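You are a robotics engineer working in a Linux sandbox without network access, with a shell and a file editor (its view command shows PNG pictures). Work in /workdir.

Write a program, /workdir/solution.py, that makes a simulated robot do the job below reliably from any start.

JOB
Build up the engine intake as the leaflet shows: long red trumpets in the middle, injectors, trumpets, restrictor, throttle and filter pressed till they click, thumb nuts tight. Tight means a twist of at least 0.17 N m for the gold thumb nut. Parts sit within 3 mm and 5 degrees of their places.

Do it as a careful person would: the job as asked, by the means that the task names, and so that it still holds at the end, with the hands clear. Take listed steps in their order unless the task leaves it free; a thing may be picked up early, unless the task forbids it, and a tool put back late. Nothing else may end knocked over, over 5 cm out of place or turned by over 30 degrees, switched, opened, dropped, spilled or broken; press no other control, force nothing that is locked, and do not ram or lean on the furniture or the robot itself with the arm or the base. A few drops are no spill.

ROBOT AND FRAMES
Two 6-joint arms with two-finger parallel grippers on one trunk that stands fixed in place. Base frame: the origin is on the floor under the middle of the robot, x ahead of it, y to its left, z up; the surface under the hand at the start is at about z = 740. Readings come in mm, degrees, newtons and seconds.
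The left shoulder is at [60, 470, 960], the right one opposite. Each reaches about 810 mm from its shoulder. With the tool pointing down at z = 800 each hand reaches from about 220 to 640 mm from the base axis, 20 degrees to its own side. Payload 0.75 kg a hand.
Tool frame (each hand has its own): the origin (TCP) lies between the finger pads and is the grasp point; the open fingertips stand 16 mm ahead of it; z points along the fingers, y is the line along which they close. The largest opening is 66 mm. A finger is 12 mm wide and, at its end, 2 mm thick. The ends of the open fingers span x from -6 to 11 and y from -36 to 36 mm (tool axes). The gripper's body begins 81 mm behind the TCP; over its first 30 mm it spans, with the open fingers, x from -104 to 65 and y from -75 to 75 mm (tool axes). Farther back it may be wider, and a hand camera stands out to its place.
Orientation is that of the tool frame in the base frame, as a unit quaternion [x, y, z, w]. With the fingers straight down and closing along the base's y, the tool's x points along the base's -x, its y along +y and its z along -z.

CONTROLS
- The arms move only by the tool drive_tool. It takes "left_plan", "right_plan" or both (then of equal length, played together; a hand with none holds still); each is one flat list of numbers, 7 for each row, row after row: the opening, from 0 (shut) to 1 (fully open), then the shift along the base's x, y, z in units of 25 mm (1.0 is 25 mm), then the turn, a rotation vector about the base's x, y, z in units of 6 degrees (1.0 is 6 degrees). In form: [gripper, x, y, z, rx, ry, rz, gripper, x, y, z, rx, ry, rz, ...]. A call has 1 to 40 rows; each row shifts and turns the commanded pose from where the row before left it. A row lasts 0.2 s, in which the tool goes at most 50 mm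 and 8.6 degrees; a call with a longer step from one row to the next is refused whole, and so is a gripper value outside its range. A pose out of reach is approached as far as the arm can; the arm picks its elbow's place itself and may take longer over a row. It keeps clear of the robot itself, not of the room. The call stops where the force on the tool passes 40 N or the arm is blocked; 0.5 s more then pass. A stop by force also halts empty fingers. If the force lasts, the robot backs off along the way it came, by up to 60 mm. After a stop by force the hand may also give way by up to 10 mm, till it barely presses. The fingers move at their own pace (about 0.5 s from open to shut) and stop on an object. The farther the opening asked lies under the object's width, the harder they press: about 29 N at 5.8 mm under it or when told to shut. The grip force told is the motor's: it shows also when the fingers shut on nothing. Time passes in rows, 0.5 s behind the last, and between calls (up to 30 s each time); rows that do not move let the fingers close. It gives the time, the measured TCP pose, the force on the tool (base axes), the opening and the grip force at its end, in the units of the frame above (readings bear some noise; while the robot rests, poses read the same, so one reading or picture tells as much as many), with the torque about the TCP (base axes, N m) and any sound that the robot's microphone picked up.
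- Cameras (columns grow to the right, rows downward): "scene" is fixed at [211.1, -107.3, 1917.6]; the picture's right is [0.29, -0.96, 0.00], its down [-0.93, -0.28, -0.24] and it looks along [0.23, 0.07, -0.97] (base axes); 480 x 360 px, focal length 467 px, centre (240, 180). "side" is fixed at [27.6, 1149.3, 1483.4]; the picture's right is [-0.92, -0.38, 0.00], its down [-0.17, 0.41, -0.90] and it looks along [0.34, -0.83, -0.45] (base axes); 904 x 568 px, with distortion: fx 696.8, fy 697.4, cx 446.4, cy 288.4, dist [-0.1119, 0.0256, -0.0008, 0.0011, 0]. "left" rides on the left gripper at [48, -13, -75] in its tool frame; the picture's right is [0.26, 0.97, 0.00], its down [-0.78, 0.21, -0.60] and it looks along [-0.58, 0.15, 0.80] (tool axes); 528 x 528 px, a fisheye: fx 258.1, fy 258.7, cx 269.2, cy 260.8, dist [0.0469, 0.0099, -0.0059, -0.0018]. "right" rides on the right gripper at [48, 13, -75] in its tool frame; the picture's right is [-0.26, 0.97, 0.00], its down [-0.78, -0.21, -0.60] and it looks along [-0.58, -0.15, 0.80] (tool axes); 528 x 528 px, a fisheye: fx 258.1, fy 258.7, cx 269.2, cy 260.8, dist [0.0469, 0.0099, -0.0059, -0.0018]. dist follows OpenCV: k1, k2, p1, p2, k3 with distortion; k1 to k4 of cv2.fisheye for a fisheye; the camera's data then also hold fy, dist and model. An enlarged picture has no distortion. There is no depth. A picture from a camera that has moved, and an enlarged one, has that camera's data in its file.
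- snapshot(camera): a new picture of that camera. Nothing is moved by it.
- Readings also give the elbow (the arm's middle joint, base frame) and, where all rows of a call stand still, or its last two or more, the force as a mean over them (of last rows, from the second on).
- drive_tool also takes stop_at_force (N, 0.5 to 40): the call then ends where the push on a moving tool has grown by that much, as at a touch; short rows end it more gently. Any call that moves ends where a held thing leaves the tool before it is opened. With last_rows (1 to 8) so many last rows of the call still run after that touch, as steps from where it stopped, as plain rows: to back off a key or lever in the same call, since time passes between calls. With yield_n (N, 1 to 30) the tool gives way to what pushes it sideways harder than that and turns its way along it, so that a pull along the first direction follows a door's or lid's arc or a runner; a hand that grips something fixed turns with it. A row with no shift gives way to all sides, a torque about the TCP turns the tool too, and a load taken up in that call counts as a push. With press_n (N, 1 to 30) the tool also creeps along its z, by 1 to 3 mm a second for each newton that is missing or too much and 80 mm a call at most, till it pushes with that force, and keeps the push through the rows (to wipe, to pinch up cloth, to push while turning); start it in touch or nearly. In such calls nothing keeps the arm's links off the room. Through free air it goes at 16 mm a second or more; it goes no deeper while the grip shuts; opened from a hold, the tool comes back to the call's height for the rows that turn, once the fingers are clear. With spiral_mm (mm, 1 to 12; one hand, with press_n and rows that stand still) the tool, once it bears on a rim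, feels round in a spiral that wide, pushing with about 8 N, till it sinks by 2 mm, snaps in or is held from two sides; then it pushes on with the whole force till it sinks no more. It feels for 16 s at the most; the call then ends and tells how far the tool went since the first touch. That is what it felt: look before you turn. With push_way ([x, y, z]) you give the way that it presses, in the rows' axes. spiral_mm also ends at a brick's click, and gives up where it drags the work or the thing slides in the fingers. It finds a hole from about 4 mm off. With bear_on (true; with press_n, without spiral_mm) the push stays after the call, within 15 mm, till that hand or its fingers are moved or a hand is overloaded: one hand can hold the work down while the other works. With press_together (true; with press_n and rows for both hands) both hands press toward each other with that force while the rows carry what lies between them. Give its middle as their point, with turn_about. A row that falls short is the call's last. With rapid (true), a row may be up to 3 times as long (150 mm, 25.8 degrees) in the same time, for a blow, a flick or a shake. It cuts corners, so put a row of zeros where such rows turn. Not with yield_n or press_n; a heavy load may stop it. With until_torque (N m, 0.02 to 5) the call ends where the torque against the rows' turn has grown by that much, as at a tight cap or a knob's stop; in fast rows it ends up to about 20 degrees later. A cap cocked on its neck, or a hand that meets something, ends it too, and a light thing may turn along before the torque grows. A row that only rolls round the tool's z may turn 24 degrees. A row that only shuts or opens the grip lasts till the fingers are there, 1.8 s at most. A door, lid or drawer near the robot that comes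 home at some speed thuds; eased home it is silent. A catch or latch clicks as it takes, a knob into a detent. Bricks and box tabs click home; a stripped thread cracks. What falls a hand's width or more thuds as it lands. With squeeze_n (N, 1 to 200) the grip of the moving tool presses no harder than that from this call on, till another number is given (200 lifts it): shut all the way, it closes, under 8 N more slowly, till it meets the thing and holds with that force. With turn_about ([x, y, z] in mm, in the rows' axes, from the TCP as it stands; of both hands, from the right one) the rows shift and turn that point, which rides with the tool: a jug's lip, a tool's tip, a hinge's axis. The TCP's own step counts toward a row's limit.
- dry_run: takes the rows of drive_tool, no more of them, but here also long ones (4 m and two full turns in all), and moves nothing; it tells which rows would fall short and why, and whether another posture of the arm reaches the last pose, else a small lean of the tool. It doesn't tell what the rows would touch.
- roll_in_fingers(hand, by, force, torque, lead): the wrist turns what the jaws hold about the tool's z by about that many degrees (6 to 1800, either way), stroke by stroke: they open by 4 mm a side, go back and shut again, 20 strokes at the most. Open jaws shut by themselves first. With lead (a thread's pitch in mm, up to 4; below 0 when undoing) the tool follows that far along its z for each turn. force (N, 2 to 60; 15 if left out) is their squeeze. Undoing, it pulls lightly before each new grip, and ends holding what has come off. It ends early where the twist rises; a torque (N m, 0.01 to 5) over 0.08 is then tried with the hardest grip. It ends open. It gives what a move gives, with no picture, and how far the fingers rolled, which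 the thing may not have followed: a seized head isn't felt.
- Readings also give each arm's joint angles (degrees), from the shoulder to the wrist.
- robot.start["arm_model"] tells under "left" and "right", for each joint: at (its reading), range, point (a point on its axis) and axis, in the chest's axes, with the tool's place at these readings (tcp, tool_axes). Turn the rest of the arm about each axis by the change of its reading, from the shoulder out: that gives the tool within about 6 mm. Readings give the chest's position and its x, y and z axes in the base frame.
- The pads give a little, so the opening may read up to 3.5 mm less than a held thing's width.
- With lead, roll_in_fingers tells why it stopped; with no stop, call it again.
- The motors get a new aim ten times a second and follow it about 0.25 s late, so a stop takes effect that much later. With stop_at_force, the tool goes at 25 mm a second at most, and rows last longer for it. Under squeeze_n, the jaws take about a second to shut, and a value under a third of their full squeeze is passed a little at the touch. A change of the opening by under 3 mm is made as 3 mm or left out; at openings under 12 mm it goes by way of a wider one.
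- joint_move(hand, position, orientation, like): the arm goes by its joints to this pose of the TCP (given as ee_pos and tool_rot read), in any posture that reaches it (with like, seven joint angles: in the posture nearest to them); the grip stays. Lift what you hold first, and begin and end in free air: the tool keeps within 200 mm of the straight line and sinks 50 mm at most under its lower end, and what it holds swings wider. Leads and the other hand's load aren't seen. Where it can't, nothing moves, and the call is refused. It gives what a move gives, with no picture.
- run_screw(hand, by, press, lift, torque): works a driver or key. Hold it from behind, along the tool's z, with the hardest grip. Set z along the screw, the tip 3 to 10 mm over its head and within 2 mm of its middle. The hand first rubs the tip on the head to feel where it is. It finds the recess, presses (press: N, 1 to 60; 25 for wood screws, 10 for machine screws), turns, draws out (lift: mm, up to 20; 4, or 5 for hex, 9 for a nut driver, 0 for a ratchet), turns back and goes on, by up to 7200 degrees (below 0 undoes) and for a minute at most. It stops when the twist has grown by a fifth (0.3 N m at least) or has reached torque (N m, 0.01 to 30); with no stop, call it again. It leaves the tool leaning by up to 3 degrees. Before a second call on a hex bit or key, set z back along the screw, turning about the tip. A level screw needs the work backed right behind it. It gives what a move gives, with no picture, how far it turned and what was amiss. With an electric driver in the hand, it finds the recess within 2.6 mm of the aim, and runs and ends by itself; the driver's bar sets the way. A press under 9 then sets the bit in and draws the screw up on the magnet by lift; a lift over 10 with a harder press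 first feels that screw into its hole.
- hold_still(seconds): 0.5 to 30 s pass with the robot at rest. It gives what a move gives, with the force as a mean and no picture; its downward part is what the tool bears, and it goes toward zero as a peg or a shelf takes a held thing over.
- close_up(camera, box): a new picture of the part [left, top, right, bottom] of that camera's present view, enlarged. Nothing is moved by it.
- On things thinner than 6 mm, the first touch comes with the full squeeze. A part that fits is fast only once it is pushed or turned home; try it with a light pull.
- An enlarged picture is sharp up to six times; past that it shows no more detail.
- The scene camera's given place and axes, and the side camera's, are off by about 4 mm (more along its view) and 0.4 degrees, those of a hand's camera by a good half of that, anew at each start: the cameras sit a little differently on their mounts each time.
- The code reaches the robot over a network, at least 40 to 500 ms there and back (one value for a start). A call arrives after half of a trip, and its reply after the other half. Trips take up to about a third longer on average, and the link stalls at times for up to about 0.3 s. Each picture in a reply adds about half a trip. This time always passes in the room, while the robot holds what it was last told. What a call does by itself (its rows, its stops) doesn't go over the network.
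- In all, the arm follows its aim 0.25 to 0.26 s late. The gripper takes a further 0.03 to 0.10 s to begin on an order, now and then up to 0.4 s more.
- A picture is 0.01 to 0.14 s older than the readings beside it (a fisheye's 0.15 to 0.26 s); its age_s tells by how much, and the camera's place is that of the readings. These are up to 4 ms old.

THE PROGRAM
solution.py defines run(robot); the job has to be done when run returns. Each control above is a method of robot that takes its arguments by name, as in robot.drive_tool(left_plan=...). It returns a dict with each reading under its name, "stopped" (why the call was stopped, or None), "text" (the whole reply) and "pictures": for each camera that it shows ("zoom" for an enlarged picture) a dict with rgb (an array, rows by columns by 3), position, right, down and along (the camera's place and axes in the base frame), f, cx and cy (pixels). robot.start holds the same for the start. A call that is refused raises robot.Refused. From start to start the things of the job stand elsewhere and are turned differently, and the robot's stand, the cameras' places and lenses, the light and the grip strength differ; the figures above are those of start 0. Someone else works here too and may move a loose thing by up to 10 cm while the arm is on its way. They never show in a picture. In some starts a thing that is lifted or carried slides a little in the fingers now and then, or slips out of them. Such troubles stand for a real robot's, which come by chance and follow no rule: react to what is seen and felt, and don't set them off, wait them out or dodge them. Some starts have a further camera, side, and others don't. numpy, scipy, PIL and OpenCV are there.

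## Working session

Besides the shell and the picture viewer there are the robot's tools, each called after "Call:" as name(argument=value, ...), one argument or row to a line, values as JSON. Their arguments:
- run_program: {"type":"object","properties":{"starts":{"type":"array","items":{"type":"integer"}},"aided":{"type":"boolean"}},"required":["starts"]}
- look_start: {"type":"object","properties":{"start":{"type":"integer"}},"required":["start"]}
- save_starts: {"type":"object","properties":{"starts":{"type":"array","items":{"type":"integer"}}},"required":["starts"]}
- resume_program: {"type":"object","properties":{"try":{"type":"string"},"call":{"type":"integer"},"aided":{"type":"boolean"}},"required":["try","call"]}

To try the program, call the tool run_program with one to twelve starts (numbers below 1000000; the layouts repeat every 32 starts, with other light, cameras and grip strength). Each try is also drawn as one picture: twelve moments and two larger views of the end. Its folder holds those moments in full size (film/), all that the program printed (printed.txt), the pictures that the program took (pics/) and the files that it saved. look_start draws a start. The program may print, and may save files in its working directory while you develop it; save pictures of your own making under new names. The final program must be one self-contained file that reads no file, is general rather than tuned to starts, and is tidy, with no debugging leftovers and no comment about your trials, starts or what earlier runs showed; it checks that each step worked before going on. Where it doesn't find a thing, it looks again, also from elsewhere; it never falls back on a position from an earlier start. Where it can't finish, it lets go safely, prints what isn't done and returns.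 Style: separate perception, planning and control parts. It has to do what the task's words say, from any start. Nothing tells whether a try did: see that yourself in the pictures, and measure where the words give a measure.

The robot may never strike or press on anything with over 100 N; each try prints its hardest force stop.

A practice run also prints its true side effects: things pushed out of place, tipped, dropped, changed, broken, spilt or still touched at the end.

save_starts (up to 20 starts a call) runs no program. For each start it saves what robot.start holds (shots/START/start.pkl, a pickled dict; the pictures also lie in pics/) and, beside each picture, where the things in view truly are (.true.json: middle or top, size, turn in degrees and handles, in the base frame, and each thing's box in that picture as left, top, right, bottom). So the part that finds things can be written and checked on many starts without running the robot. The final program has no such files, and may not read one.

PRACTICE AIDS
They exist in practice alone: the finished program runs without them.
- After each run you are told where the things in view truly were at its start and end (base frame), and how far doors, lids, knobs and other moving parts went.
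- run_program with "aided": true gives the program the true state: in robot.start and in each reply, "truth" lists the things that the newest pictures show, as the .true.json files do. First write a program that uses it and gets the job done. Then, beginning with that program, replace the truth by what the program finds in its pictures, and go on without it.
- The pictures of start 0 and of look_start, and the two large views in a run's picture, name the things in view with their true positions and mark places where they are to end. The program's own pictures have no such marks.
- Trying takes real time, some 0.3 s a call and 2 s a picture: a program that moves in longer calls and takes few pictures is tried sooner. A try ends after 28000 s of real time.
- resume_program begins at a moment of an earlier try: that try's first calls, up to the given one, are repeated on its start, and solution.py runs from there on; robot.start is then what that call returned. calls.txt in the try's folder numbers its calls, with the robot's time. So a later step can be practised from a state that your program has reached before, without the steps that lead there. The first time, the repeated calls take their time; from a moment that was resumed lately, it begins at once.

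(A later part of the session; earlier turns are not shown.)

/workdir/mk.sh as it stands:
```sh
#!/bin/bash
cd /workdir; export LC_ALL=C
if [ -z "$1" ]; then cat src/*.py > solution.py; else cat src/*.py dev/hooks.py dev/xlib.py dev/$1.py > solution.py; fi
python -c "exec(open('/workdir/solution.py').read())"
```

```bash
cd /workdir && sed -i "/feel_for_hole/d" dev/xlib.py && ./mk.sh x9 && echo OK; grep -v ' fit ' runs/020_start0/log.txt | awk '$1>=235' | cut -c1-170 | head -230
```

```text
OK
 244  493.7 load [-0.5  1.2 -1.5] tilt 0.5 open 16.7 T [571.0, 232.0] z[782.0, 828.0] yaw -112.0 tilt 0
 246  499.4 load [-0.4  1.2 -1.7] tilt 0.5 open 16.7 T [476.0, -105.0] z[846.0, 892.0] yaw 159.0 tilt 1
 249  504.2 hover off [-0.  -0.4 81.1  0.2 -0.2 -0. ] F [-2.  0.  2.] open 16.7
 250  506.2 low True off [-0.3  0.  72.2  0.1  0.  -0. ] F [ 3. -5.  5.] open 16.7
 256  519.3 low False off [ 0.6 -0.5  2.3 -0.   0.3 -0. ] F [-9. 10.  6.] open 16.4
 257  521.1 push 5 off [ 1.1 -0.7  2.1 -0.7  0.6 -0. ] F [ 4. -6.  7.] open 16.4
 258  521.1 load [-0.7  1.1 -1.4] tilt 1.3 open 16.4 T [477.0, -105.0] z[755.0, 801.0] yaw 162.0 tilt 1
 262  527.0 SEEN pillar 0.75 [ 0.3  0.3  0.9 -0.   0.   0. ] T [477.0, -105.0] z[754.0, 800.0] yaw 163.0 tilt 0
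 262  527.0 ===== pillar [-78.   70.   13.9]
 262  527.0 PLAN 2.8 left lean 40 pick -24 place -86 [701. 183.] [482.  35. 754.]
 272  542.9 load [2.7 1.  1. ] tilt 1.6 open 16.7 T [700.0, 184.0] z[785.0, 831.0] yaw -120.0 tilt 0
 274  547.8 load [2.5 1.1 1.4] tilt 0.6 open 16.7 T [475.0, 36.0] z[842.0, 888.0] yaw 178.0 tilt 1
 277  552.8 hover off [ 0.2 -0.3 80.1  0.1  0.5 -0. ] F [ 2. -2.  4.] open 16.7
 278  554.7 low True off [ 0.  -1.  72.5  0.1  0.6 -0. ] F [ 2. -2.  4.] open 16.7
 283  566.2 low True off [-0.1 -1.3  1.   0.3  1.4 -0. ] F [-1.  1.  6.] open 16.7
 284  568.1 push 5 off [-0.  -1.4  0.9  0.2  1.5 -0. ] F [ 1. -2.  8.] open 16.7
 285  568.1 load [2.5 1.3 1.6] tilt 1.6 open 16.7 T [476.0, 35.0] z[754.0, 800.0] yaw 176.0 tilt 1
 289  573.7 SEEN pillar 0.84 [-0.1  0.   0.6 -0.1  0.1 -0. ] T [476.0, 35.0] z[754.0, 800.0] yaw 176.0 tilt 0
 290  575.9 CHECKPOINT rail_pillars
 290  575.9 ===== fuel rail [-78.   0.  60.]
 290  575.9 PLAN 1.8 right lean 20 pick 97 place 90 [302. -78.] [482. -35. 800.]
 300  599.7 load [-0.1  0.8 -0.7] tilt 0.5 open 22.0 T [297.0, -80.0] z[783.0, 802.0] yaw -84.0 tilt 0
 302  603.9 load [-0.2  0.9 -0.7] tilt 0.4 open 22.0 T [478.0, -37.0] z[844.0, 862.0] yaw -90.0 tilt 1
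 308  612.5 hover off [-0.1  0.1 35.3  0.5  0.3 -0.2] F [-2. -0.  1.] open 22.0
 309  614.5 low True off [-0.8 -0.8 24.6  0.7  0.1 -0.1] F [4. 5. 2.] open 22.0
 311  618.9 low True off [-0.2 -0.1  0.6  1.  -0.2 -0.1] F [2. 2. 6.] open 22.0
 312  620.7 push 5 off [-0.2 -0.1  0.5  1.  -0.6 -0.2] F [ 9.  9. 10.] open 22.0
 313  620.7 load [-0.2  1.  -0.7] tilt 1.5 open 22.0 T [477.0, -35.0] z[800.0, 818.0] yaw -90.0 tilt 2
 317  626.8 SEEN fuel rail 0.78 [ 0.2 -0.8  0.9 -0.5  0.2  0.2] T [477.0, -35.0] z[800.0, 818.0] yaw -90.0 tilt 0
 318  629.1 CHECKPOINT fuel_rail
 318  629.1 ===== thumb nut [-78. -70.  78.]
 318  629.1 PLAN 1.0 right lean 25 pick 65 place 71 [334. 113.] [ 482. -105.  818.]
 326  641.3 load [0.5 1.3 0.2] tilt 0.2 open 20.5 T [327.0, 114.0] z[786.0, 799.0] yaw -94.0 tilt 0
 328  645.6 load [0.5 1.3 0.2] tilt 0.3 open 20.5 T [481.0, -105.0] z[848.0, 861.0] yaw -88.0 tilt 0
 336  657.2 hover off [-0.5  0.5 16.8  0.4  0.2  0. ] F [-10.  -7.   1.] open 20.5
 337  659.1 low True off [-1.  -0.4  7.1  0.4  0.5  0. ] F [-2. -2.  7.] open 20.5
 338  660.5 low True off [-1.  -0.3  7.   0.5  0.4  0. ] F [-13. -10.   7.] open 20.5
 339  662.5 push 5 off [-1.  -0.3  6.9  0.5  0.4  0. ] F [-0. -0. 12.] open 20.5
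 340  662.5 load [0.5 1.3 0.2] tilt 0.1 open 20.5 T [477.0, -105.0] z[824.0, 837.0] yaw -87.0 tilt 0
 344  668.0 SEEN thumb nut 0.88 [-0.7 -0.5  7.7 -0.1 -0.1 -0. ] T [477.0, -105.0] z[824.0, 837.0] yaw -87.0 tilt 0
 344  668.0 STROKES right [  0.   115.84 -34.16]
 346  671.8 SEEN thumb nut 0.87 [-0.5 -0.6  7.3 -0.1  0.  -0. ] T [477.0, -105.0] z[824.0, 837.0] yaw -87.0 tilt 0
 351  682.9 swung r pinch [-78.4 -70.1  95.5] h -34 l 0 F [18. 17. -1.] Mz 0.05 open 20.1
 355  691.0 SEEN thumb nut 0.84 [-0.4 -0.2  7.  -0.   0.  -0. ] T [477.0, -105.0] z[823.0, 836.0] yaw 124.0 tilt 0
 360  703.4 swung r pinch [-77. -71.  94.] h -34 l 0 F [16. 13.  2.] Mz 0.04 open 21.4
 364  711.4 SEEN thumb nut 0.84 [-0.2 -0.2  6.2 -0.   0.1 -0. ] T [477.0, -105.0] z[823.0, 836.0] yaw -23.0 tilt 0
 367  720.0 swung r pinch [-77.8 -70.2  95.3] h -34 l 0 F [13. 12.  2.] Mz 0.1 open 21.7
 371  728.1 SEEN thumb nut 0.84 [-0.3 -0.3  6.  -0.1  0.  -0. ] T [477.0, -105.0] z[822.0, 835.0] yaw -175.0 tilt 0
 379  743.9 swung r pinch [-78.4 -69.8  94.4] h -34 l -0 F [13. 11.  3.] Mz 0.05 open 20.1
 383  751.8 SEEN thumb nut 0.85 [-0.2 -0.3  5.9 -0.   0.  -0. ] T [477.0, -105.0] z[822.0, 835.0] yaw 34.0 tilt 0
 387  761.2 swung r pinch [-77.3 -70.9  93.6] h -34 l -0 F [10.  8. -1.] Mz 0.08 open 21.7
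 391  769.3 SEEN thumb nut 0.85 [-0.4  0.1  5.  -0.   0.  -0. ] T [477.0, -105.0] z[822.0, 835.0] yaw -115.0 tilt 0
 394  778.3 swung r pinch [-76.6 -71.1  93.9] h -34 l 1 F [12. 11.  0.] Mz 0.06 open 21.7
 398  786.1 SEEN thumb nut 0.85 [-0.5 -0.3  4.8 -0.1  0.  -0. ] T [477.0, -105.0] z[821.0, 834.0] yaw 93.0 tilt 0
 401  794.2 swung r pinch [-76.8 -71.2  92.7] h -34 l -0 F [17. 15.  0.] Mz 0.02 open 20.5
 405  802.2 SEEN thumb nut 0.84 [-0.2 -0.1  4.4 -0.   0.  -0. ] T [477.0, -105.0] z[821.0, 834.0] yaw -56.0 tilt 0
 411  814.6 swung r pinch [-77.9 -70.5  90.6] h -34 l 0 F [17. 14.  0.] Mz -0.01 open 21.7
 415  822.4 SEEN thumb nut 0.85 [-0.4 -0.1  3.8 -0.1  0.  -0. ] T [477.0, -105.0] z[820.0, 833.0] yaw 156.0 tilt 0
 418  830.5 swung r pinch [-77.1 -71.   91.9] h -34 l -0 F [13. 12. -1.] Mz 0.05 open 21.7
 422  838.6 SEEN thumb nut 0.85 [-0.2 -0.3  3.5 -0.   0.  -0. ] T [477.0, -105.0] z[820.0, 833.0] yaw 6.0 tilt 0
 426  849.0 swung r pinch [-77.3 -71.1  91.9] h -34 l 0 F [14. 13.  2.] Mz 0.01 open 20.5
 430  857.0 SEEN thumb nut 0.84 [-0.2 -0.3  3.  -0.1  0.  -0. ] T [477.0, -105.0] z[820.0, 833.0] yaw -146.0 tilt 0
 432  864.8 swung r pinch [-77.7 -70.5  90.5] h -34 l 0 F [14. 11. -0.] Mz 0.08 open 20.5
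 436  872.8 SEEN thumb nut 0.84 [-0.4 -0.3  2.9 -0.1 -0.   0. ] T [477.0, -105.0] z[819.0, 832.0] yaw 78.0 tilt 0
 440  882.6 swung r pinch [-77.7 -70.6  91.3] h -34 l 0 F [15. 15.  2.] Mz 0.02 open 21.7
 444  890.5 SEEN thumb nut 0.83 [-0.2 -0.4  2.2 -0.1  0.  -0. ] T [477.0, -105.0] z[819.0, 832.0] yaw -70.0 tilt 0
 447  899.1 swung r pinch [-77.7 -70.6  90.5] h -34 l 0 F [12. 11.  0.] Mz -0.01 open 21.4
 451  906.9 SEEN thumb nut 0.85 [-0.3 -0.2  2.  -0.1  0.  -0. ] T [477.0, -105.0] z[818.0, 831.0] yaw 136.0 tilt 0
 454  915.1 swung r pinch [-77.8 -70.4  90.6] h -34 l 0 F [16. 16.  1.] Mz 0.06 open 20.5
 458  923.0 SEEN thumb nut 0.87 [-0.4 -0.4  1.5 -0.   0.  -0. ] T [477.0, -105.0] z[818.0, 831.0] yaw -12.0 tilt 0
 464  935.0   !  {'until_torque': 0.3} row 13 (right hand): the torque grew by the amount asked; CMD=MEAS []
 464  935.0 swung r pinch [-76.4 -69.6  89.2] h 33 l 0 F [5. 5. 1.] Mz -0.24 open 20.5
 468  941.7 SEEN thumb nut 0.89 [-0.2 -0.3  1.4 -0.  -0.  -0. ] T [477.0, -105.0] z[818.0, 831.0] yaw -79.0 tilt 0
 472  951.2   !  {'until_torque': 0.3} row 14 (right hand): the torque grew by the amount asked; CMD=MEAS []
 472  951.2 swung r pinch [-79.5 -71.6  87.6] h 22 l -0 F [6. 4. 2.] Mz -0.06 open 20.5
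 476  959.6 ===== thumb nut [-78.  70.  78.]
 476  959.6 PLAN 0.7 left lean 25 pick -28 place -66 [629. 173.] [482.  35. 818.]
 486  981.5 load [0.6 1.1 1.4] tilt 0.9 open 21.4 T [627.0, 173.0] z[789.0, 803.0] yaw -63.0 tilt 1
 488  985.6 load [0.6 1.1 1.3] tilt 0.6 open 21.4 T [473.0, 37.0] z[843.0, 856.0] yaw -101.0 tilt 1
 491  990.5 hover off [ 0.4  0.4 16.8  0.3 -0.1 -0. ] F [-9.  9.  1.] open 21.4
 492  992.4 low True off [-0.7  1.6  6.6  0.5 -0.2 -0. ] F [-3.  4.  9.] open 20.5
 493  993.9 low True off [-0.7  1.5  6.6  0.8 -0.3 -0. ] F [-17.  17.   7.] open 20.5
 494  995.7 push 5 off [-0.7  1.5  6.4  0.8  0.  -0. ] F [ 1. -2. 12.] open 20.5
 496  995.7 load [-1.2  1.1  1.9] tilt 0.1 open 20.5 T [477.0, 35.0] z[824.0, 837.0] yaw -87.0 tilt 0
 500 1002.4 SEEN thumb nut 0.88 [-0.2  1.1  7.4 -0.1  0.  -0. ] T [477.0, 35.0] z[824.0, 837.0] yaw -87.0 tilt 0
 500 1002.4 STROKES left [  30.     14.19 -105.81]
 502 1006.8 SEEN thumb nut 0.86 [-0.8  0.   7.1 -0.2 -0.2 -0. ] T [477.0, 35.0] z[824.0, 837.0] yaw -87.0 tilt 0
 506 1015.9 swung l pinch [-78.1  70.6  94.3] h -106 l 30 F [-12.   9.   4.] Mz 0.1 open 20.5
 510 1023.1 SEEN thumb nut 0.83 [-0.8  0.2  6.5 -0.1 -0.1 -0. ] T [477.0, 35.0] z[823.0, 836.0] yaw 144.0 tilt 0
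 513 1030.5 swung l pinch [-78.5  69.6  95. ] h -106 l 30 F [-11.   7.   4.] Mz 0.17 open 21.7
 517 1037.9 SEEN thumb nut 0.83 [-0.9 -0.1  5.9 -0.1 -0.1 -0. ] T [477.0, 35.0] z[823.0, 836.0] yaw 21.0 tilt 0
 520 1045.7 swung l pinch [-78.3  70.4  95.1] h -106 l 30 F [-11.   8.   6.] Mz 0.12 open 20.5
 524 1053.0 SEEN thumb nut 0.84 [-0.9  0.1  5.9 -0.1 -0.1 -0. ] T [477.0, 35.0] z[823.0, 836.0] yaw -85.0 tilt 0
 527 1060.5 swung l pinch [-78.4  69.4  94.8] h -106 l 30 F [-10.   8.   5.] Mz 0.19 open 20.5
 531 1068.0 SEEN thumb nut 0.84 [-0.6  0.1  5.1 -0.1 -0.  -0. ] T [477.0, 35.0] z[822.0, 835.0] yaw 143.0 tilt 0
 534 1075.3 swung l pinch [-78.7  68.4  94.5] h -106 l 30 F [-11.   7.   7.] Mz 0.15 open 21.4
 538 1082.7 SEEN thumb nut 0.85 [-0.8  0.   4.8 -0.1 -0.1 -0. ] T [477.0, 35.0] z[822.0, 835.0] yaw 16.0 tilt 0
 541 1090.7 swung l pinch [-78.9  68.6  93.5] h -106 l 30 F [-10.   4.   5.] Mz 0.12 open 22.0
 545 1098.0 SEEN thumb nut 0.86 [-0.6  0.   4.6 -0.1 -0.1 -0. ] T [477.0, 35.0] z[822.0, 835.0] yaw -104.0 tilt 0
 548 1105.6 swung l pinch [-78.7  69.3  93.2] h -106 l 30 F [-12.   8.   5.] Mz 0.17 open 20.5
 552 1113.1 SEEN thumb nut 0.86 [-0.8  0.   4.3 -0.1 -0.1 -0. ] T [477.0, 35.0] z[821.0, 834.0] yaw 140.0 tilt 0
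 557 1123.6 swung l pinch [-78.1  71.1  91.3] h -106 l 30 F [-11.   8.   4.] Mz 0.16 open 20.5
 561 1130.9 SEEN thumb nut 0.87 [-0.9  0.1  4.1 -0.1 -0.1 -0. ] T [477.0, 35.0] z[821.0, 834.0] yaw 9.0 tilt 0
 564 1138.5 swung l pinch [-78.7  69.1  91.8] h -106 l 30 F [-9.  4.  3.] Mz 0.2 open 21.7
 568 1145.8 SEEN thumb nut 0.86 [-0.9  0.2  3.8 -0.1 -0.1 -0. ] T [477.0, 35.0] z[821.0, 834.0] yaw -116.0 tilt 0
 573 1156.1 swung l pinch [-78.3  70.1  91.6] h -106 l 30 F [-10.   6.   4.] Mz 0.13 open 21.7
 577 1163.3 SEEN thumb nut 0.86 [-0.8 -0.   3.4 -0.1 -0.1 -0. ] T [477.0, 35.0] z[820.0, 833.0] yaw 125.0 tilt 0
 580 1171.4 swung l pinch [-79.3  67.7  92.1] h -106 l 30 F [-10.   3.   4.] Mz 0.12 open 20.5
 584 1178.7 SEEN thumb nut 0.86 [-0.6  0.2  3.1 -0.1 -0.  -0. ] T [477.0, 35.0] z[820.0, 833.0] yaw 5.0 tilt 0
 587 1186.0 swung l pinch [-78.4  69.4  92.2] h -106 l 30 F [-10.   6.   5.] Mz 0.11 open 21.4
 591 1193.3 SEEN thumb nut 0.86 [-0.8  0.1  2.6 -0.1 -0.1 -0. ] T [477.0, 35.0] z[820.0, 833.0] yaw -117.0 tilt 0
 594 1200.8 swung l pinch [-79.1  68.9  90.5] h -106 l 30 F [-9.  6.  3.] Mz 0.16 open 21.7
 598 1208.0 SEEN thumb nut 0.85 [-0.8  0.1  2.4 -0.1 -0.1 -0. ] T [477.0, 35.0] z[819.0, 832.0] yaw 123.0 tilt 0
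 601 1216.0 swung l pinch [-78.5  69.   90.8] h -106 l 30 F [-11.   7.   6.] Mz 0.13 open 20.5
 605 1223.5 SEEN thumb nut 0.86 [-0.7  0.   2.  -0.1 -0.1 -0. ] T [477.0, 35.0] z[819.0, 832.0] yaw 4.0 tilt 0
 608 1230.8 swung l pinch [-78.7  69.4  90.9] h -106 l 30 F [-10.   7.   5.] Mz 0.17 open 21.1
 612 1238.0 SEEN thumb nut 0.86 [-0.8  0.1  1.7 -0.1 -0.1 -0. ] T [477.0, 35.0] z[819.0, 832.0] yaw -120.0 tilt 0
 615 1245.6 swung l pinch [-78.9  68.8  90. ] h -106 l 30 F [-9.  7.  4.] Mz 0.18 open 22.0
 619 1252.8 SEEN thumb nut 0.85 [-0.9 -0.2  1.2 -0.1 -0.1 -0. ] T [477.0, 35.0] z[818.0, 831.0] yaw 120.0 tilt 0
 622 1260.4 swung l pinch [-78.7  69.2  88. ] h -106 l 30 F [-10.   4.   2.] Mz 0.19 open 20.5
 626 1267.7 SEEN thumb nut 0.86 [-0.9 -0.1  1.2 -0.2 -0.1 -0. ] T [477.0, 35.0] z[818.0, 831.0] yaw 5.0 tilt 0
 630 1277.1 swung l pinch [-77.4  72.9  87.8] h -105 l 30 F [-12.   8.   5.] Mz 0.17 open 20.5
 634 1284.2 SEEN thumb nut 0.86 [-0.5  0.   0.7 -0.1 -0.  -0. ] T [477.0, 35.0] z[818.0, 831.0] yaw -86.0 tilt 0
 638 1294.2 swung l pinch [-78.   70.8  87.2] h -106 l 30 F [-11.   7.   5.] Mz 0.08 open 20.8
 642 1301.5 SEEN thumb nut 0.86 [-0.9  0.1  0.8 -0.2 -0.1 -0. ] T [477.0, 35.0] z[818.0, 831.0] yaw -87.0 tilt 0
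 646 1311.7   !  {'until_torque': 0.3} row 14 (left hand): the force on the tool passed its limit at 40 N (the readings are from after the stop); CMD=MEAS []
 646 1311.7 swung l pinch [-74.6  86.6  87. ] h -79 l 29 F [12. -7.  2.] Mz -0.02 open 0.0
 650 1318.3 SEEN thumb nut 0.87 [-0.6 -0.   1.  -0.2 -0.1 -0. ] T [477.0, 35.0] z[818.0, 831.0] yaw -89.0 tilt 0
 656 1331.6 swung l pinch [-75.4  78.1  87.4] h -105 l 30 F [-16.  16.   7.] Mz 0.21 open 19.8
 660 1338.8 SEEN thumb nut 0.86 [-0.5 -0.1  1.  -0.1 -0.1 -0. ] T [477.0, 35.0] z[818.0, 831.0] yaw -90.0 tilt 0
 664 1346.2   !  {'until_torque': 0.3} row 8 (left hand): the torque grew by the amount asked; CMD=MEAS []
 664 1346.2 swung l pinch [-83.8  71.8  88.8] h -28 l 29 F [-7. 10. -1.] Mz 0.03 open 20.5
 668 1351.6 SEEN thumb nut 0.86 [-1.1 -0.3  1.2 -0.2 -0.1 -0. ] T [477.0, 35.0] z[818.0, 831.0] yaw -90.0 tilt 0
 673 1363.1 swung l pinch [-75.6  78.8  87. ] h -105 l 30 F [-17.  15.  10.] Mz 0.25 open 19.2
 677 1370.2 SEEN thumb nut 0.87 [-0.8  0.1  0.9 -0.1 -0.1 -0. ] T [477.0, 35.0] z[818.0, 831.0] yaw -91.0 tilt 0
 679 1375.9   !  {'until_torque': 0.3} row 8 (left hand): the torque grew by the amount asked; CMD=MEAS []
 679 1375.9 swung l pinch [-83.5  72.2  89.3] h -35 l 30 F [-0. -0. -1.] Mz -0.04 open 20.8
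 683 1381.5 SEEN thumb nut 0.87 [-0.7 -0.2  1.2 -0.2 -0.1 -0. ] T [477.0, 35.0] z[818.0, 831.0] yaw -92.0 tilt 0
 688 1393.8 swung l pinch [-77.8  71.7  87.2] h -106 l 30 F [-14.  11.   2.] Mz 0.19 open 21.1
 692 1401.2 SEEN thumb nut 0.86 [-0.6 -0.1  1.  -0.1 -0.1 -0. ] T [477.0, 35.0] z[818.0, 831.0] yaw -93.0 tilt 0
 700 1416.2   !  {'until_torque': 0.3} row 15 (left hand): the force on the tool passed its limit at 40 N (the readings are from after the stop); CMD=MEAS []
 700 1416.2 swung l pinch [-72.9  85.8  87.1] h -84 l 29 F [14. -9.  0.] Mz 0.01 open 0.0
 704 1423.0 SEEN thumb nut 0.86 [-1.1 -0.2  0.8 -0.2 -0.1 -0. ] T [477.0, 35.0] z[818.0, 831.0] yaw -94.0 tilt 0
 709 1434.9 swung l pinch [-75.5  79.1  86.8] h -105 l 29 F [-18.  16.   6.] Mz 0.22 open 18.9
 713 1442.3 SEEN thumb nut 0.86 [-0.7 -0.   0.9 -0.1 -0.1 -0. ] T [477.0, 35.0] z[818.0, 831.0] yaw -94.0 tilt 0
 716 1451.2 swung l pinch [-75.6  77.3  87.5] h -106 l 29 F [-16.  14.  10.] Mz 0.1 open 20.1
 720 1458.4 SEEN thumb nut 0.86 [-0.9 -0.1  0.8 -0.1 -0.1 -0. ] T [477.0, 35.0] z[818.0, 831.0] yaw -95.0 tilt 0
 723 1468.2 swung l pinch [-75.7  77.8  86.9] h -105 l 30 F [-15.  13.   8.] Mz 0.26 open 19.5
 727 1475.5 SEEN thumb nut 0.85 [-0.5 -0.1  0.8 -0.1 -0.1 -0. ] T [477.0, 35.0] z[818.0, 831.0] yaw -96.0 tilt 0
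 731 1486.0 swung l pinch [-75.9  78.8  86.9] h -105 l 30 F [-17.  15.   8.] Mz 0.26 open 18.6
 735 1493.2 SEEN thumb nut 0.85 [-0.8 -0.   1.  -0.2 -0.1 -0. ] T [477.0, 35.0] z[818.0, 831.0] yaw -97.0 tilt 0
 738 1499.7   !  {'until_torque': 0.3} row 9 (left hand): the torque grew by the amount asked; CMD=MEAS []
 738 1499.7 swung l pinch [-83.6  72.5  88.8] h -36 l 30 F [-7.  8. -0.] Mz 0.01 open 20.5
 742 1505.3 SEEN thumb nut 0.87 [-0.7  0.   1.1 -0.2 -0.2 -0. ] T [477.0, 35.0] z[818.0, 831.0] yaw -97.0 tilt 0
 747 1517.4 swung l pinch [-75.7  77.5  86.9] h -105 l 29 F [-3.  5.  9.] Mz -0.08 open 19.8
 751 1524.5 SEEN thumb nut 0.85 [-0.8 -0.   0.7 -0.1 -0.1 -0. ] T [477.0, 35.0] z[818.0, 831.0] yaw -98.0 tilt 0
 754 1534.1 swung l pinch [-76.1  77.4  87.1] h -105 l 29 F [-15.  13.   7.] Mz 0.24 open 19.8
 758 1541.3 SEEN thumb nut 0.85 [-0.5 -0.1  0.8 -0.1 -0.1 -0. ] T [477.0, 35.0] z[818.0, 831.0] yaw -99.0 tilt 0
 763 1552.2 swung l pinch [-75.6  78.1  86.9] h -105 l 30 F [-17.  15.   8.] Mz 0.17 open 19.2
 767 1559.3 SEEN thumb nut 0.85 [-0.6 -0.   0.8 -0.1 -0.1 -0. ] T [477.0, 35.0] z[818.0, 831.0] yaw -100.0 tilt 0
 770 1565.6   !  {'until_torque': 0.3} row 9 (left hand): the torque grew by the amount asked; CMD=MEAS []
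 770 1565.6 swung l pinch [-80.   70.3  88.3] h -38 l 30 F [-4.  3.  0.] Mz 0.07 open 20.8
 774 1571.2 SEEN thumb nut 0.86 [-0.7 -0.1  1.1 -0.2 -0.2 -0. ] T [477.0, 35.0] z[818.0, 831.0] yaw -100.0 tilt 0
 778 1579.1   !  {'until_torque': 0.3} row 9 (left hand): the torque grew by the amount asked; CMD=MEAS []
 778 1579.1 swung l pinch [-81.9  71.8  88.3] h -40 l 30 F [-4.  4. -0.] Mz 0.05 open 20.8
 783 1587.8 CHECKPOINT nuts_on_the_rail
 783 1587.8 ===== short trumpet [  0. 105.  48.]
 783 1587.8 PLAN 6.3 right lean 45 pick -14 place 47 [ 350. -258.] [560.  70. 788.]
 792 1608.2 load [-1.9  1.1  0.2] tilt 0.1 open 49.3 T [343.0, -259.0] z[784.0, 820.0] yaw -93.0 tilt 0
 794 1615.1 load [-1.8  1.1 -0.2] tilt 4.6 open 49.0 T [552.0, 66.0] z[806.0, 847.0] yaw -29.0 tilt 5
 797 1619.7 hover off [-0.   0.5 12.8  0.1 -0.1  0. ] F [ 8. 10. -6.] open 49.0
 798 1621.6 low True off [ 0.7  0.6  2.5  0.  -0.1  0. ] F [-0.  1.  4.] open 49.0
 799 1623.0 low True off [ 1.1  1.1  2.4 -0.2 -0.3  0. ] F [-3. -3.  8.] open 49.0
 800 1624.9 push 5 off [ 1.1  1.1  2.2 -0.2 -0.3  0. ] F [0. 1. 9.] open 49.0
 801 1624.9 load [-1.8  1.2 -0.3] tilt 0.3 open 49.0 T [555.0, 70.0] z[789.0, 825.0] yaw -29.0 tilt 0
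 802 1627.7 push 8 off [0.5 0.5 1.9 0.1 0.3 0. ] F [-4. -5. 12.] open 49.0
 806 1632.7 SEEN short trumpet 0.81 [-0.1  0.1  2.6 -0.1 -0.   0. ] T [555.0, 70.0] z[789.0, 825.0] yaw -28.0 tilt 0
 816 1648.3 PUSH 8 r pinch [  3.6 100.8  92.6] h 47 l 45 F [15.  9. 14.] Mz 0.11 open 37.2
 817 1650.5 PUSH 14 r pinch [  3.4 100.6  92.5] h 48 l 45 F [ 3. -8. 20.] Mz 0.36 open 37.2
 818 1652.3 PUSH 20 r pinch [  3.  100.3  91.9] h 48 l 45 F [ 7. -2. 26.] Mz 0.34 open 37.2
 819 1654.2 PUSH 25 r pinch [ 2.7 99.8 92. ] h 48 l 44 F [ -8. -18.  31.] Mz 0.26 open 37.2
 820 1656.1 PUSH 29 r pinch [ 2.3 99.8 92. ] h 49 l 44 F [ -2. -11.  35.] Mz 0.18 open 37.2
 821 1658.0   !  {} row 5 (right hand): the force on the tool passed its limit at 41 N (the readings are from after the stop); CMD=MEAS []
 821 1658.0 PUSH 32 r pinch [ 2.5 98.8 94. ] h 49 l 44 F [ -8. -11.   1.] Mz 0.04 open 36.0
 824 1663.0 MISHAP the short trumpet didn't click
 834 1669.9 SURVEY {'injec': 0, 'fuel ': 0, 'rack': 1, 'plenu': 1, 'short': 1, 'long ': 2, 'restr': 1, 'thumb': 2, 'air f': 1, 'throt': 1, 'pilla': 0}
 834 1669.9 ===== short trumpet [  0. 105.  48.]
 836 1687.9 SEEN short trumpet 0.81 [ 0.3 -0.1  2.2 -0.1 -0.   0. ] T [555.0, 70.0] z[789.0, 825.0] yaw -29.0 tilt 0
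 846 1703.4 PUSH 8 r pinch [  3.9 101.5  92.3] h 47 l 45 F [ -2. -11.  16.] Mz 0.09 open 37.2
 847 1705.2 PUSH 14 r pinch [  4.  101.3  92.1] h 48 l 45 F [14.  4. 21.] Mz 0.22 open 37.2
 848 1707.1 PUSH 20 r pinch [  3.7 101.1  91.9] h 48 l 45 F [ 5. -1. 28.] Mz -0.1 open 37.2
 849 1708.9 PUSH 25 r pinch [  2.9 100.9  91.7] h 49 l 45 F [ 8.  0. 34.] Mz 0.0 open 37.2
 850 1710.7   !  {} row 5 (right hand): the force on the tool passed its limit at 40 N (the readings are from after the stop); CMD=MEAS []
 850 1710.7 PUSH 29 r pinch [ 2.7 99.7 93.5] h 50 l 44 F [-6. -6.  1.] Mz 0.05 open 36.0
 851 1712.6 PUSH 32 r pinch [ 1.3 97.6 92.4] h 50 l 44 F [15. 16. 27.] Mz 0.1 open 36.0
 854 1717.6 MISHAP the short trumpet didn't click
 864 1724.7 SURVEY {'injec': 0, 'fuel ': 0, 'rack': 1, 'plenu': 1, 'short': 1, 'long ': 2, 'restr': 1, 'thumb': 2, 'air f': 1, 'throt': 1, 'pilla': 0}
 864 1724.7 ===== short trumpet [  0. 105.  48.]
 866 1742.7 SEEN short trumpet 0.81 [-0.   0.2  2.3 -0.1 -0.  -0. ] T [555.0, 70.0] z[789.0, 825.0] yaw -25.0 tilt 0
 876 1757.9 PUSH 8 r pinch [  4.  101.4  92.3] h 48 l 46 F [ 6. -4. 12.] Mz 0.2 open 36.9
 877 1759.8 PUSH 14 r pinch [  3.8 101.3  92.1] h 48 l 46 F [10.  2. 18.] Mz 0.23 open 36.9
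 878 1761.6 PUSH 20 r pinch [  3.8 101.4  91.8] h 48 l 46 F [15.  7. 25.] Mz -0.1 open 36.9
 879 1763.5 PUSH 25 r pinch [  3.9 101.3  91.7] h 49 l 45 F [10.  2. 28.] Mz -0.05 open 36.9
 880 1765.3 PUSH 29 r pinch [  3.5 101.1  91.6] h 50 l 45 F [ 2. -7. 32.] Mz 0.08 open 36.9
 881 1766.8   !  {} row 3 (right hand): the force on the tool passed its limit at 40 N (the readings are from after the stop); CMD=MEAS []
 881 1766.8 PUSH 32 r pinch [  3.8 100.3  93.4] h 50 l 45 F [-6. -8.  2.] Mz 0.01 open 36.0
 884 1771.8 MISHAP the short trumpet didn't click
 894 1778.9 SURVEY {'injec': 0, 'fuel ': 0, 'rack': 1, 'plenu': 1, 'short': 1, 'long ': 2, 'restr': 1, 'thumb': 2, 'air f': 1, 'throt': 1, 'pilla': 0}
 894 1778.9 ===== short trumpet [  0. 105.  48.]
 896 1796.8 SEEN short trumpet 0.83 [ 0.1  0.5  2.1 -0.1 -0.  -0. ] T [555.0, 70.0] z[789.0, 825.0] yaw -18.0 tilt 0
 906 1811.9 PUSH 8 r pinch [  3.6 100.8  91.8] h 47 l 45 F [10. -1. 14.] Mz 0.08 open 37.5
 907 1813.8   !  {}  ['heard: snap']
 907 1813.8 PUSH 14 r pinch [  3.1 100.8  91.9] h 48 l 45 F [ 6. -4. 20.] Mz 0.27 open 37.5
 909 1817.8   !  {} row 5 (right hand): the force on the tool passed its limit at 40 N (the readings are from after the stop); CMD=MEAS []
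 911 1819.0 SEEN short trumpet 0.76 [-0.3  0.2  1.2 -0.1 -0.  -0. ] T [555.0, 70.0] z[788.0, 824.0] yaw -14.0 tilt 0
 911 1819.0 ===== long trumpet [ 0. 35. 48.]
 911 1819.0 PLAN 1.9 right lean 35 pick 78 place 43 [ 498. -240.] [560.  -0. 788.]
 918 1832.0 load [-0.4  1.3 -0.2] tilt 0.4 open 50.8 T [492.0, -241.0] z[784.0, 834.0] yaw -101.0 tilt 0
 920 1836.6 load [-0.4  1.3 -0.2] tilt 0.3 open 50.8 T [554.0, 0.0] z[809.0, 859.0] yaw -135.0 tilt 0
 928 1847.4 hover off [ 0.5  1.1 15.  -0.  -0.3 -0. ] F [-3. -3.  3.] open 50.8
 929 1849.5 low True off [-0.3  0.4  2.6 -0.1 -0.2 -0. ] F [5. 5. 5.] open 50.8
 930 1851.0 low True off [-0.3  0.4  2.4 -0.1 -0.2 -0. ] F [-3. -1.  8.] open 50.8
 931 1852.8 push 5 off [-0.4  0.3  2.2 -0.2 -0.1 -0. ] F [4. 5. 9.] open 50.8
 932 1852.8 load [-0.4  1.3 -0.4] tilt 0.3 open 50.8 T [555.0, 0.0] z[789.0, 839.0] yaw -135.0 tilt 0
 933 1855.6 push 8 off [-1.5 -0.4  1.8  0.1  0.2 -0. ] F [-1. -1. 13.] open 50.8
 937 1860.5 SEEN long trumpet 0.85 [-0.1  0.5  2.8 -0.1 -0.1  0. ] T [555.0, 0.0] z[789.0, 839.0] yaw -135.0 tilt 0
 941 1868.0 PUSH 8 r pinch [ -1.5  37.  106.6] h 43 l 36 F [ 7.  7. 13.] Mz -0.03 open 35.3
 942 1869.9   !  {}  ['heard: snap']
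 942 1869.9 PUSH 14 r pinch [  0.5  34.7 103.7] h 43 l 36 F [ 1.  0. 14.] Mz 0.04 open 33.2
 946 1874.9 SEEN long trumpet 0.84 [-0.2  0.6  1.6 -0.1 -0.1 -0. ] T [555.0, 0.0] z[788.0, 838.0] yaw -136.0 tilt 0
```

Call:
run_program(
  starts=[1],
)

```text
start 1: the program ran to its end; ended at 472 s after 241 calls; force stops 0; side effects: none; picture: runs/024_start1/film.png
truly, at the start (base frame, mm): rail pillar middle [507.0, 198.0, 763.0], turned -86.0 degrees; rail pillar middle [564.0, 248.0, 763.0], turned -76.0 degrees; fuel rail middle [265.0, -92.0, 749.0], turned -93.0 degrees; plenum cover middle [439.0, 337.0, 778.0], turned -3.0 degrees; fuel injector middle [347.0, 135.0, 773.0], turned -91.0 degrees; fuel injector middle [346.0, 80.0, 773.0], turned -91.0 degrees; fuel injector middle [345.0, 25.0, 773.0], turned -91.0 degrees; fuel injector middle [344.0, -30.0, 773.0], turned -91.0 degrees; gold thumb nut middle [287.0, 219.0, 746.0], turned -118.0 degrees; gold thumb nut middle [338.0, 226.0, 746.0], turned -121.0 degrees; short intake trumpet middle [458.0, -193.0, 758.0], turned -89.0 degrees; long intake trumpet middle [340.0, -282.0, 765.0], turned -81.0 degrees; long intake trumpet middle [348.0, -141.0, 765.0], turned -92.0 degrees; short intake trumpet middle [380.0, -407.0, 758.0], turned -83.0 degrees; gold thumb nut middle [393.0, 225.0, 746.0], turned -79.0 degrees; gold thumb nut middle [512.0, 237.0, 746.0], turned -102.0 degrees
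truly, at the end (base frame, mm): rail pillar middle [507.0, 198.0, 763.0], turned -86.0 degrees; rail pillar middle [564.0, 248.0, 763.0], turned -76.0 degrees; fuel rail middle [265.0, -92.0, 749.0], turned -93.0 degrees; plenum cover middle [439.0, 337.0, 778.0], turned -3.0 degrees; fuel injector middle [347.0, 135.0, 773.0], turned -91.0 degrees; fuel injector middle [346.0, 80.0, 773.0], turned -91.0 degrees; fuel injector middle [345.0, 25.0, 773.0], turned -91.0 degrees; fuel injector middle [344.0, -30.0, 773.0], turned -91.0 degrees; gold thumb nut middle [287.0, 219.0, 746.0], turned -118.0 degrees; gold thumb nut middle [338.0, 226.0, 746.0], turned -121.0 degrees; short intake trumpet middle [458.0, -193.0, 758.0], turned -89.0 degrees; long intake trumpet middle [340.0, -282.0, 765.0], turned -81.0 degrees; long intake trumpet middle [348.0, -141.0, 765.0], turned -92.0 degrees; short intake trumpet middle [380.0, -407.0, 758.0], turned -83.0 degrees; gold thumb nut middle [393.0, 225.0, 746.0], turned -79.0 degrees; gold thumb nut middle [512.0, 237.0, 746.0], turned -102.0 degrees
left 1.5 [-0.3 -0.1 -1.6]+-[0.5 1.  2.1] 3.0 [0.1 0.2 0.5]+-[0.3 0.2 0.8] [-0.2  0.  -4.1]+-[0.3 0.2 1.1]
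left 3 [ 0.5 -0.1 -0.8]+-[0.6 0.9 1.5] 1.9 [-0.  -0.1 -0.6]+-[0.3 0.3 1.2] [-0.2 -0.2 -4.2]+-[0.4 0.7 1. ]
right 1.5 [-0.1  0.3 -0.3]+-[1.2 1.5 1.8] 2.3 [ 0.1  0.  -0.5]+-[0.2 0.3 1.1] [ 0.2  0.3 -3.7]+-[0.4 0.4 2. ]
right 3 [ 0.2 -0.2 -0.3]+-[1.1 1.  1.6] 3.6 [-0.3  0.1 -0.4]+-[0.6 0.3 0.8] [-0.2  0.1 -2.7]+-[0.8 0.5 1.6]
real 286s
```

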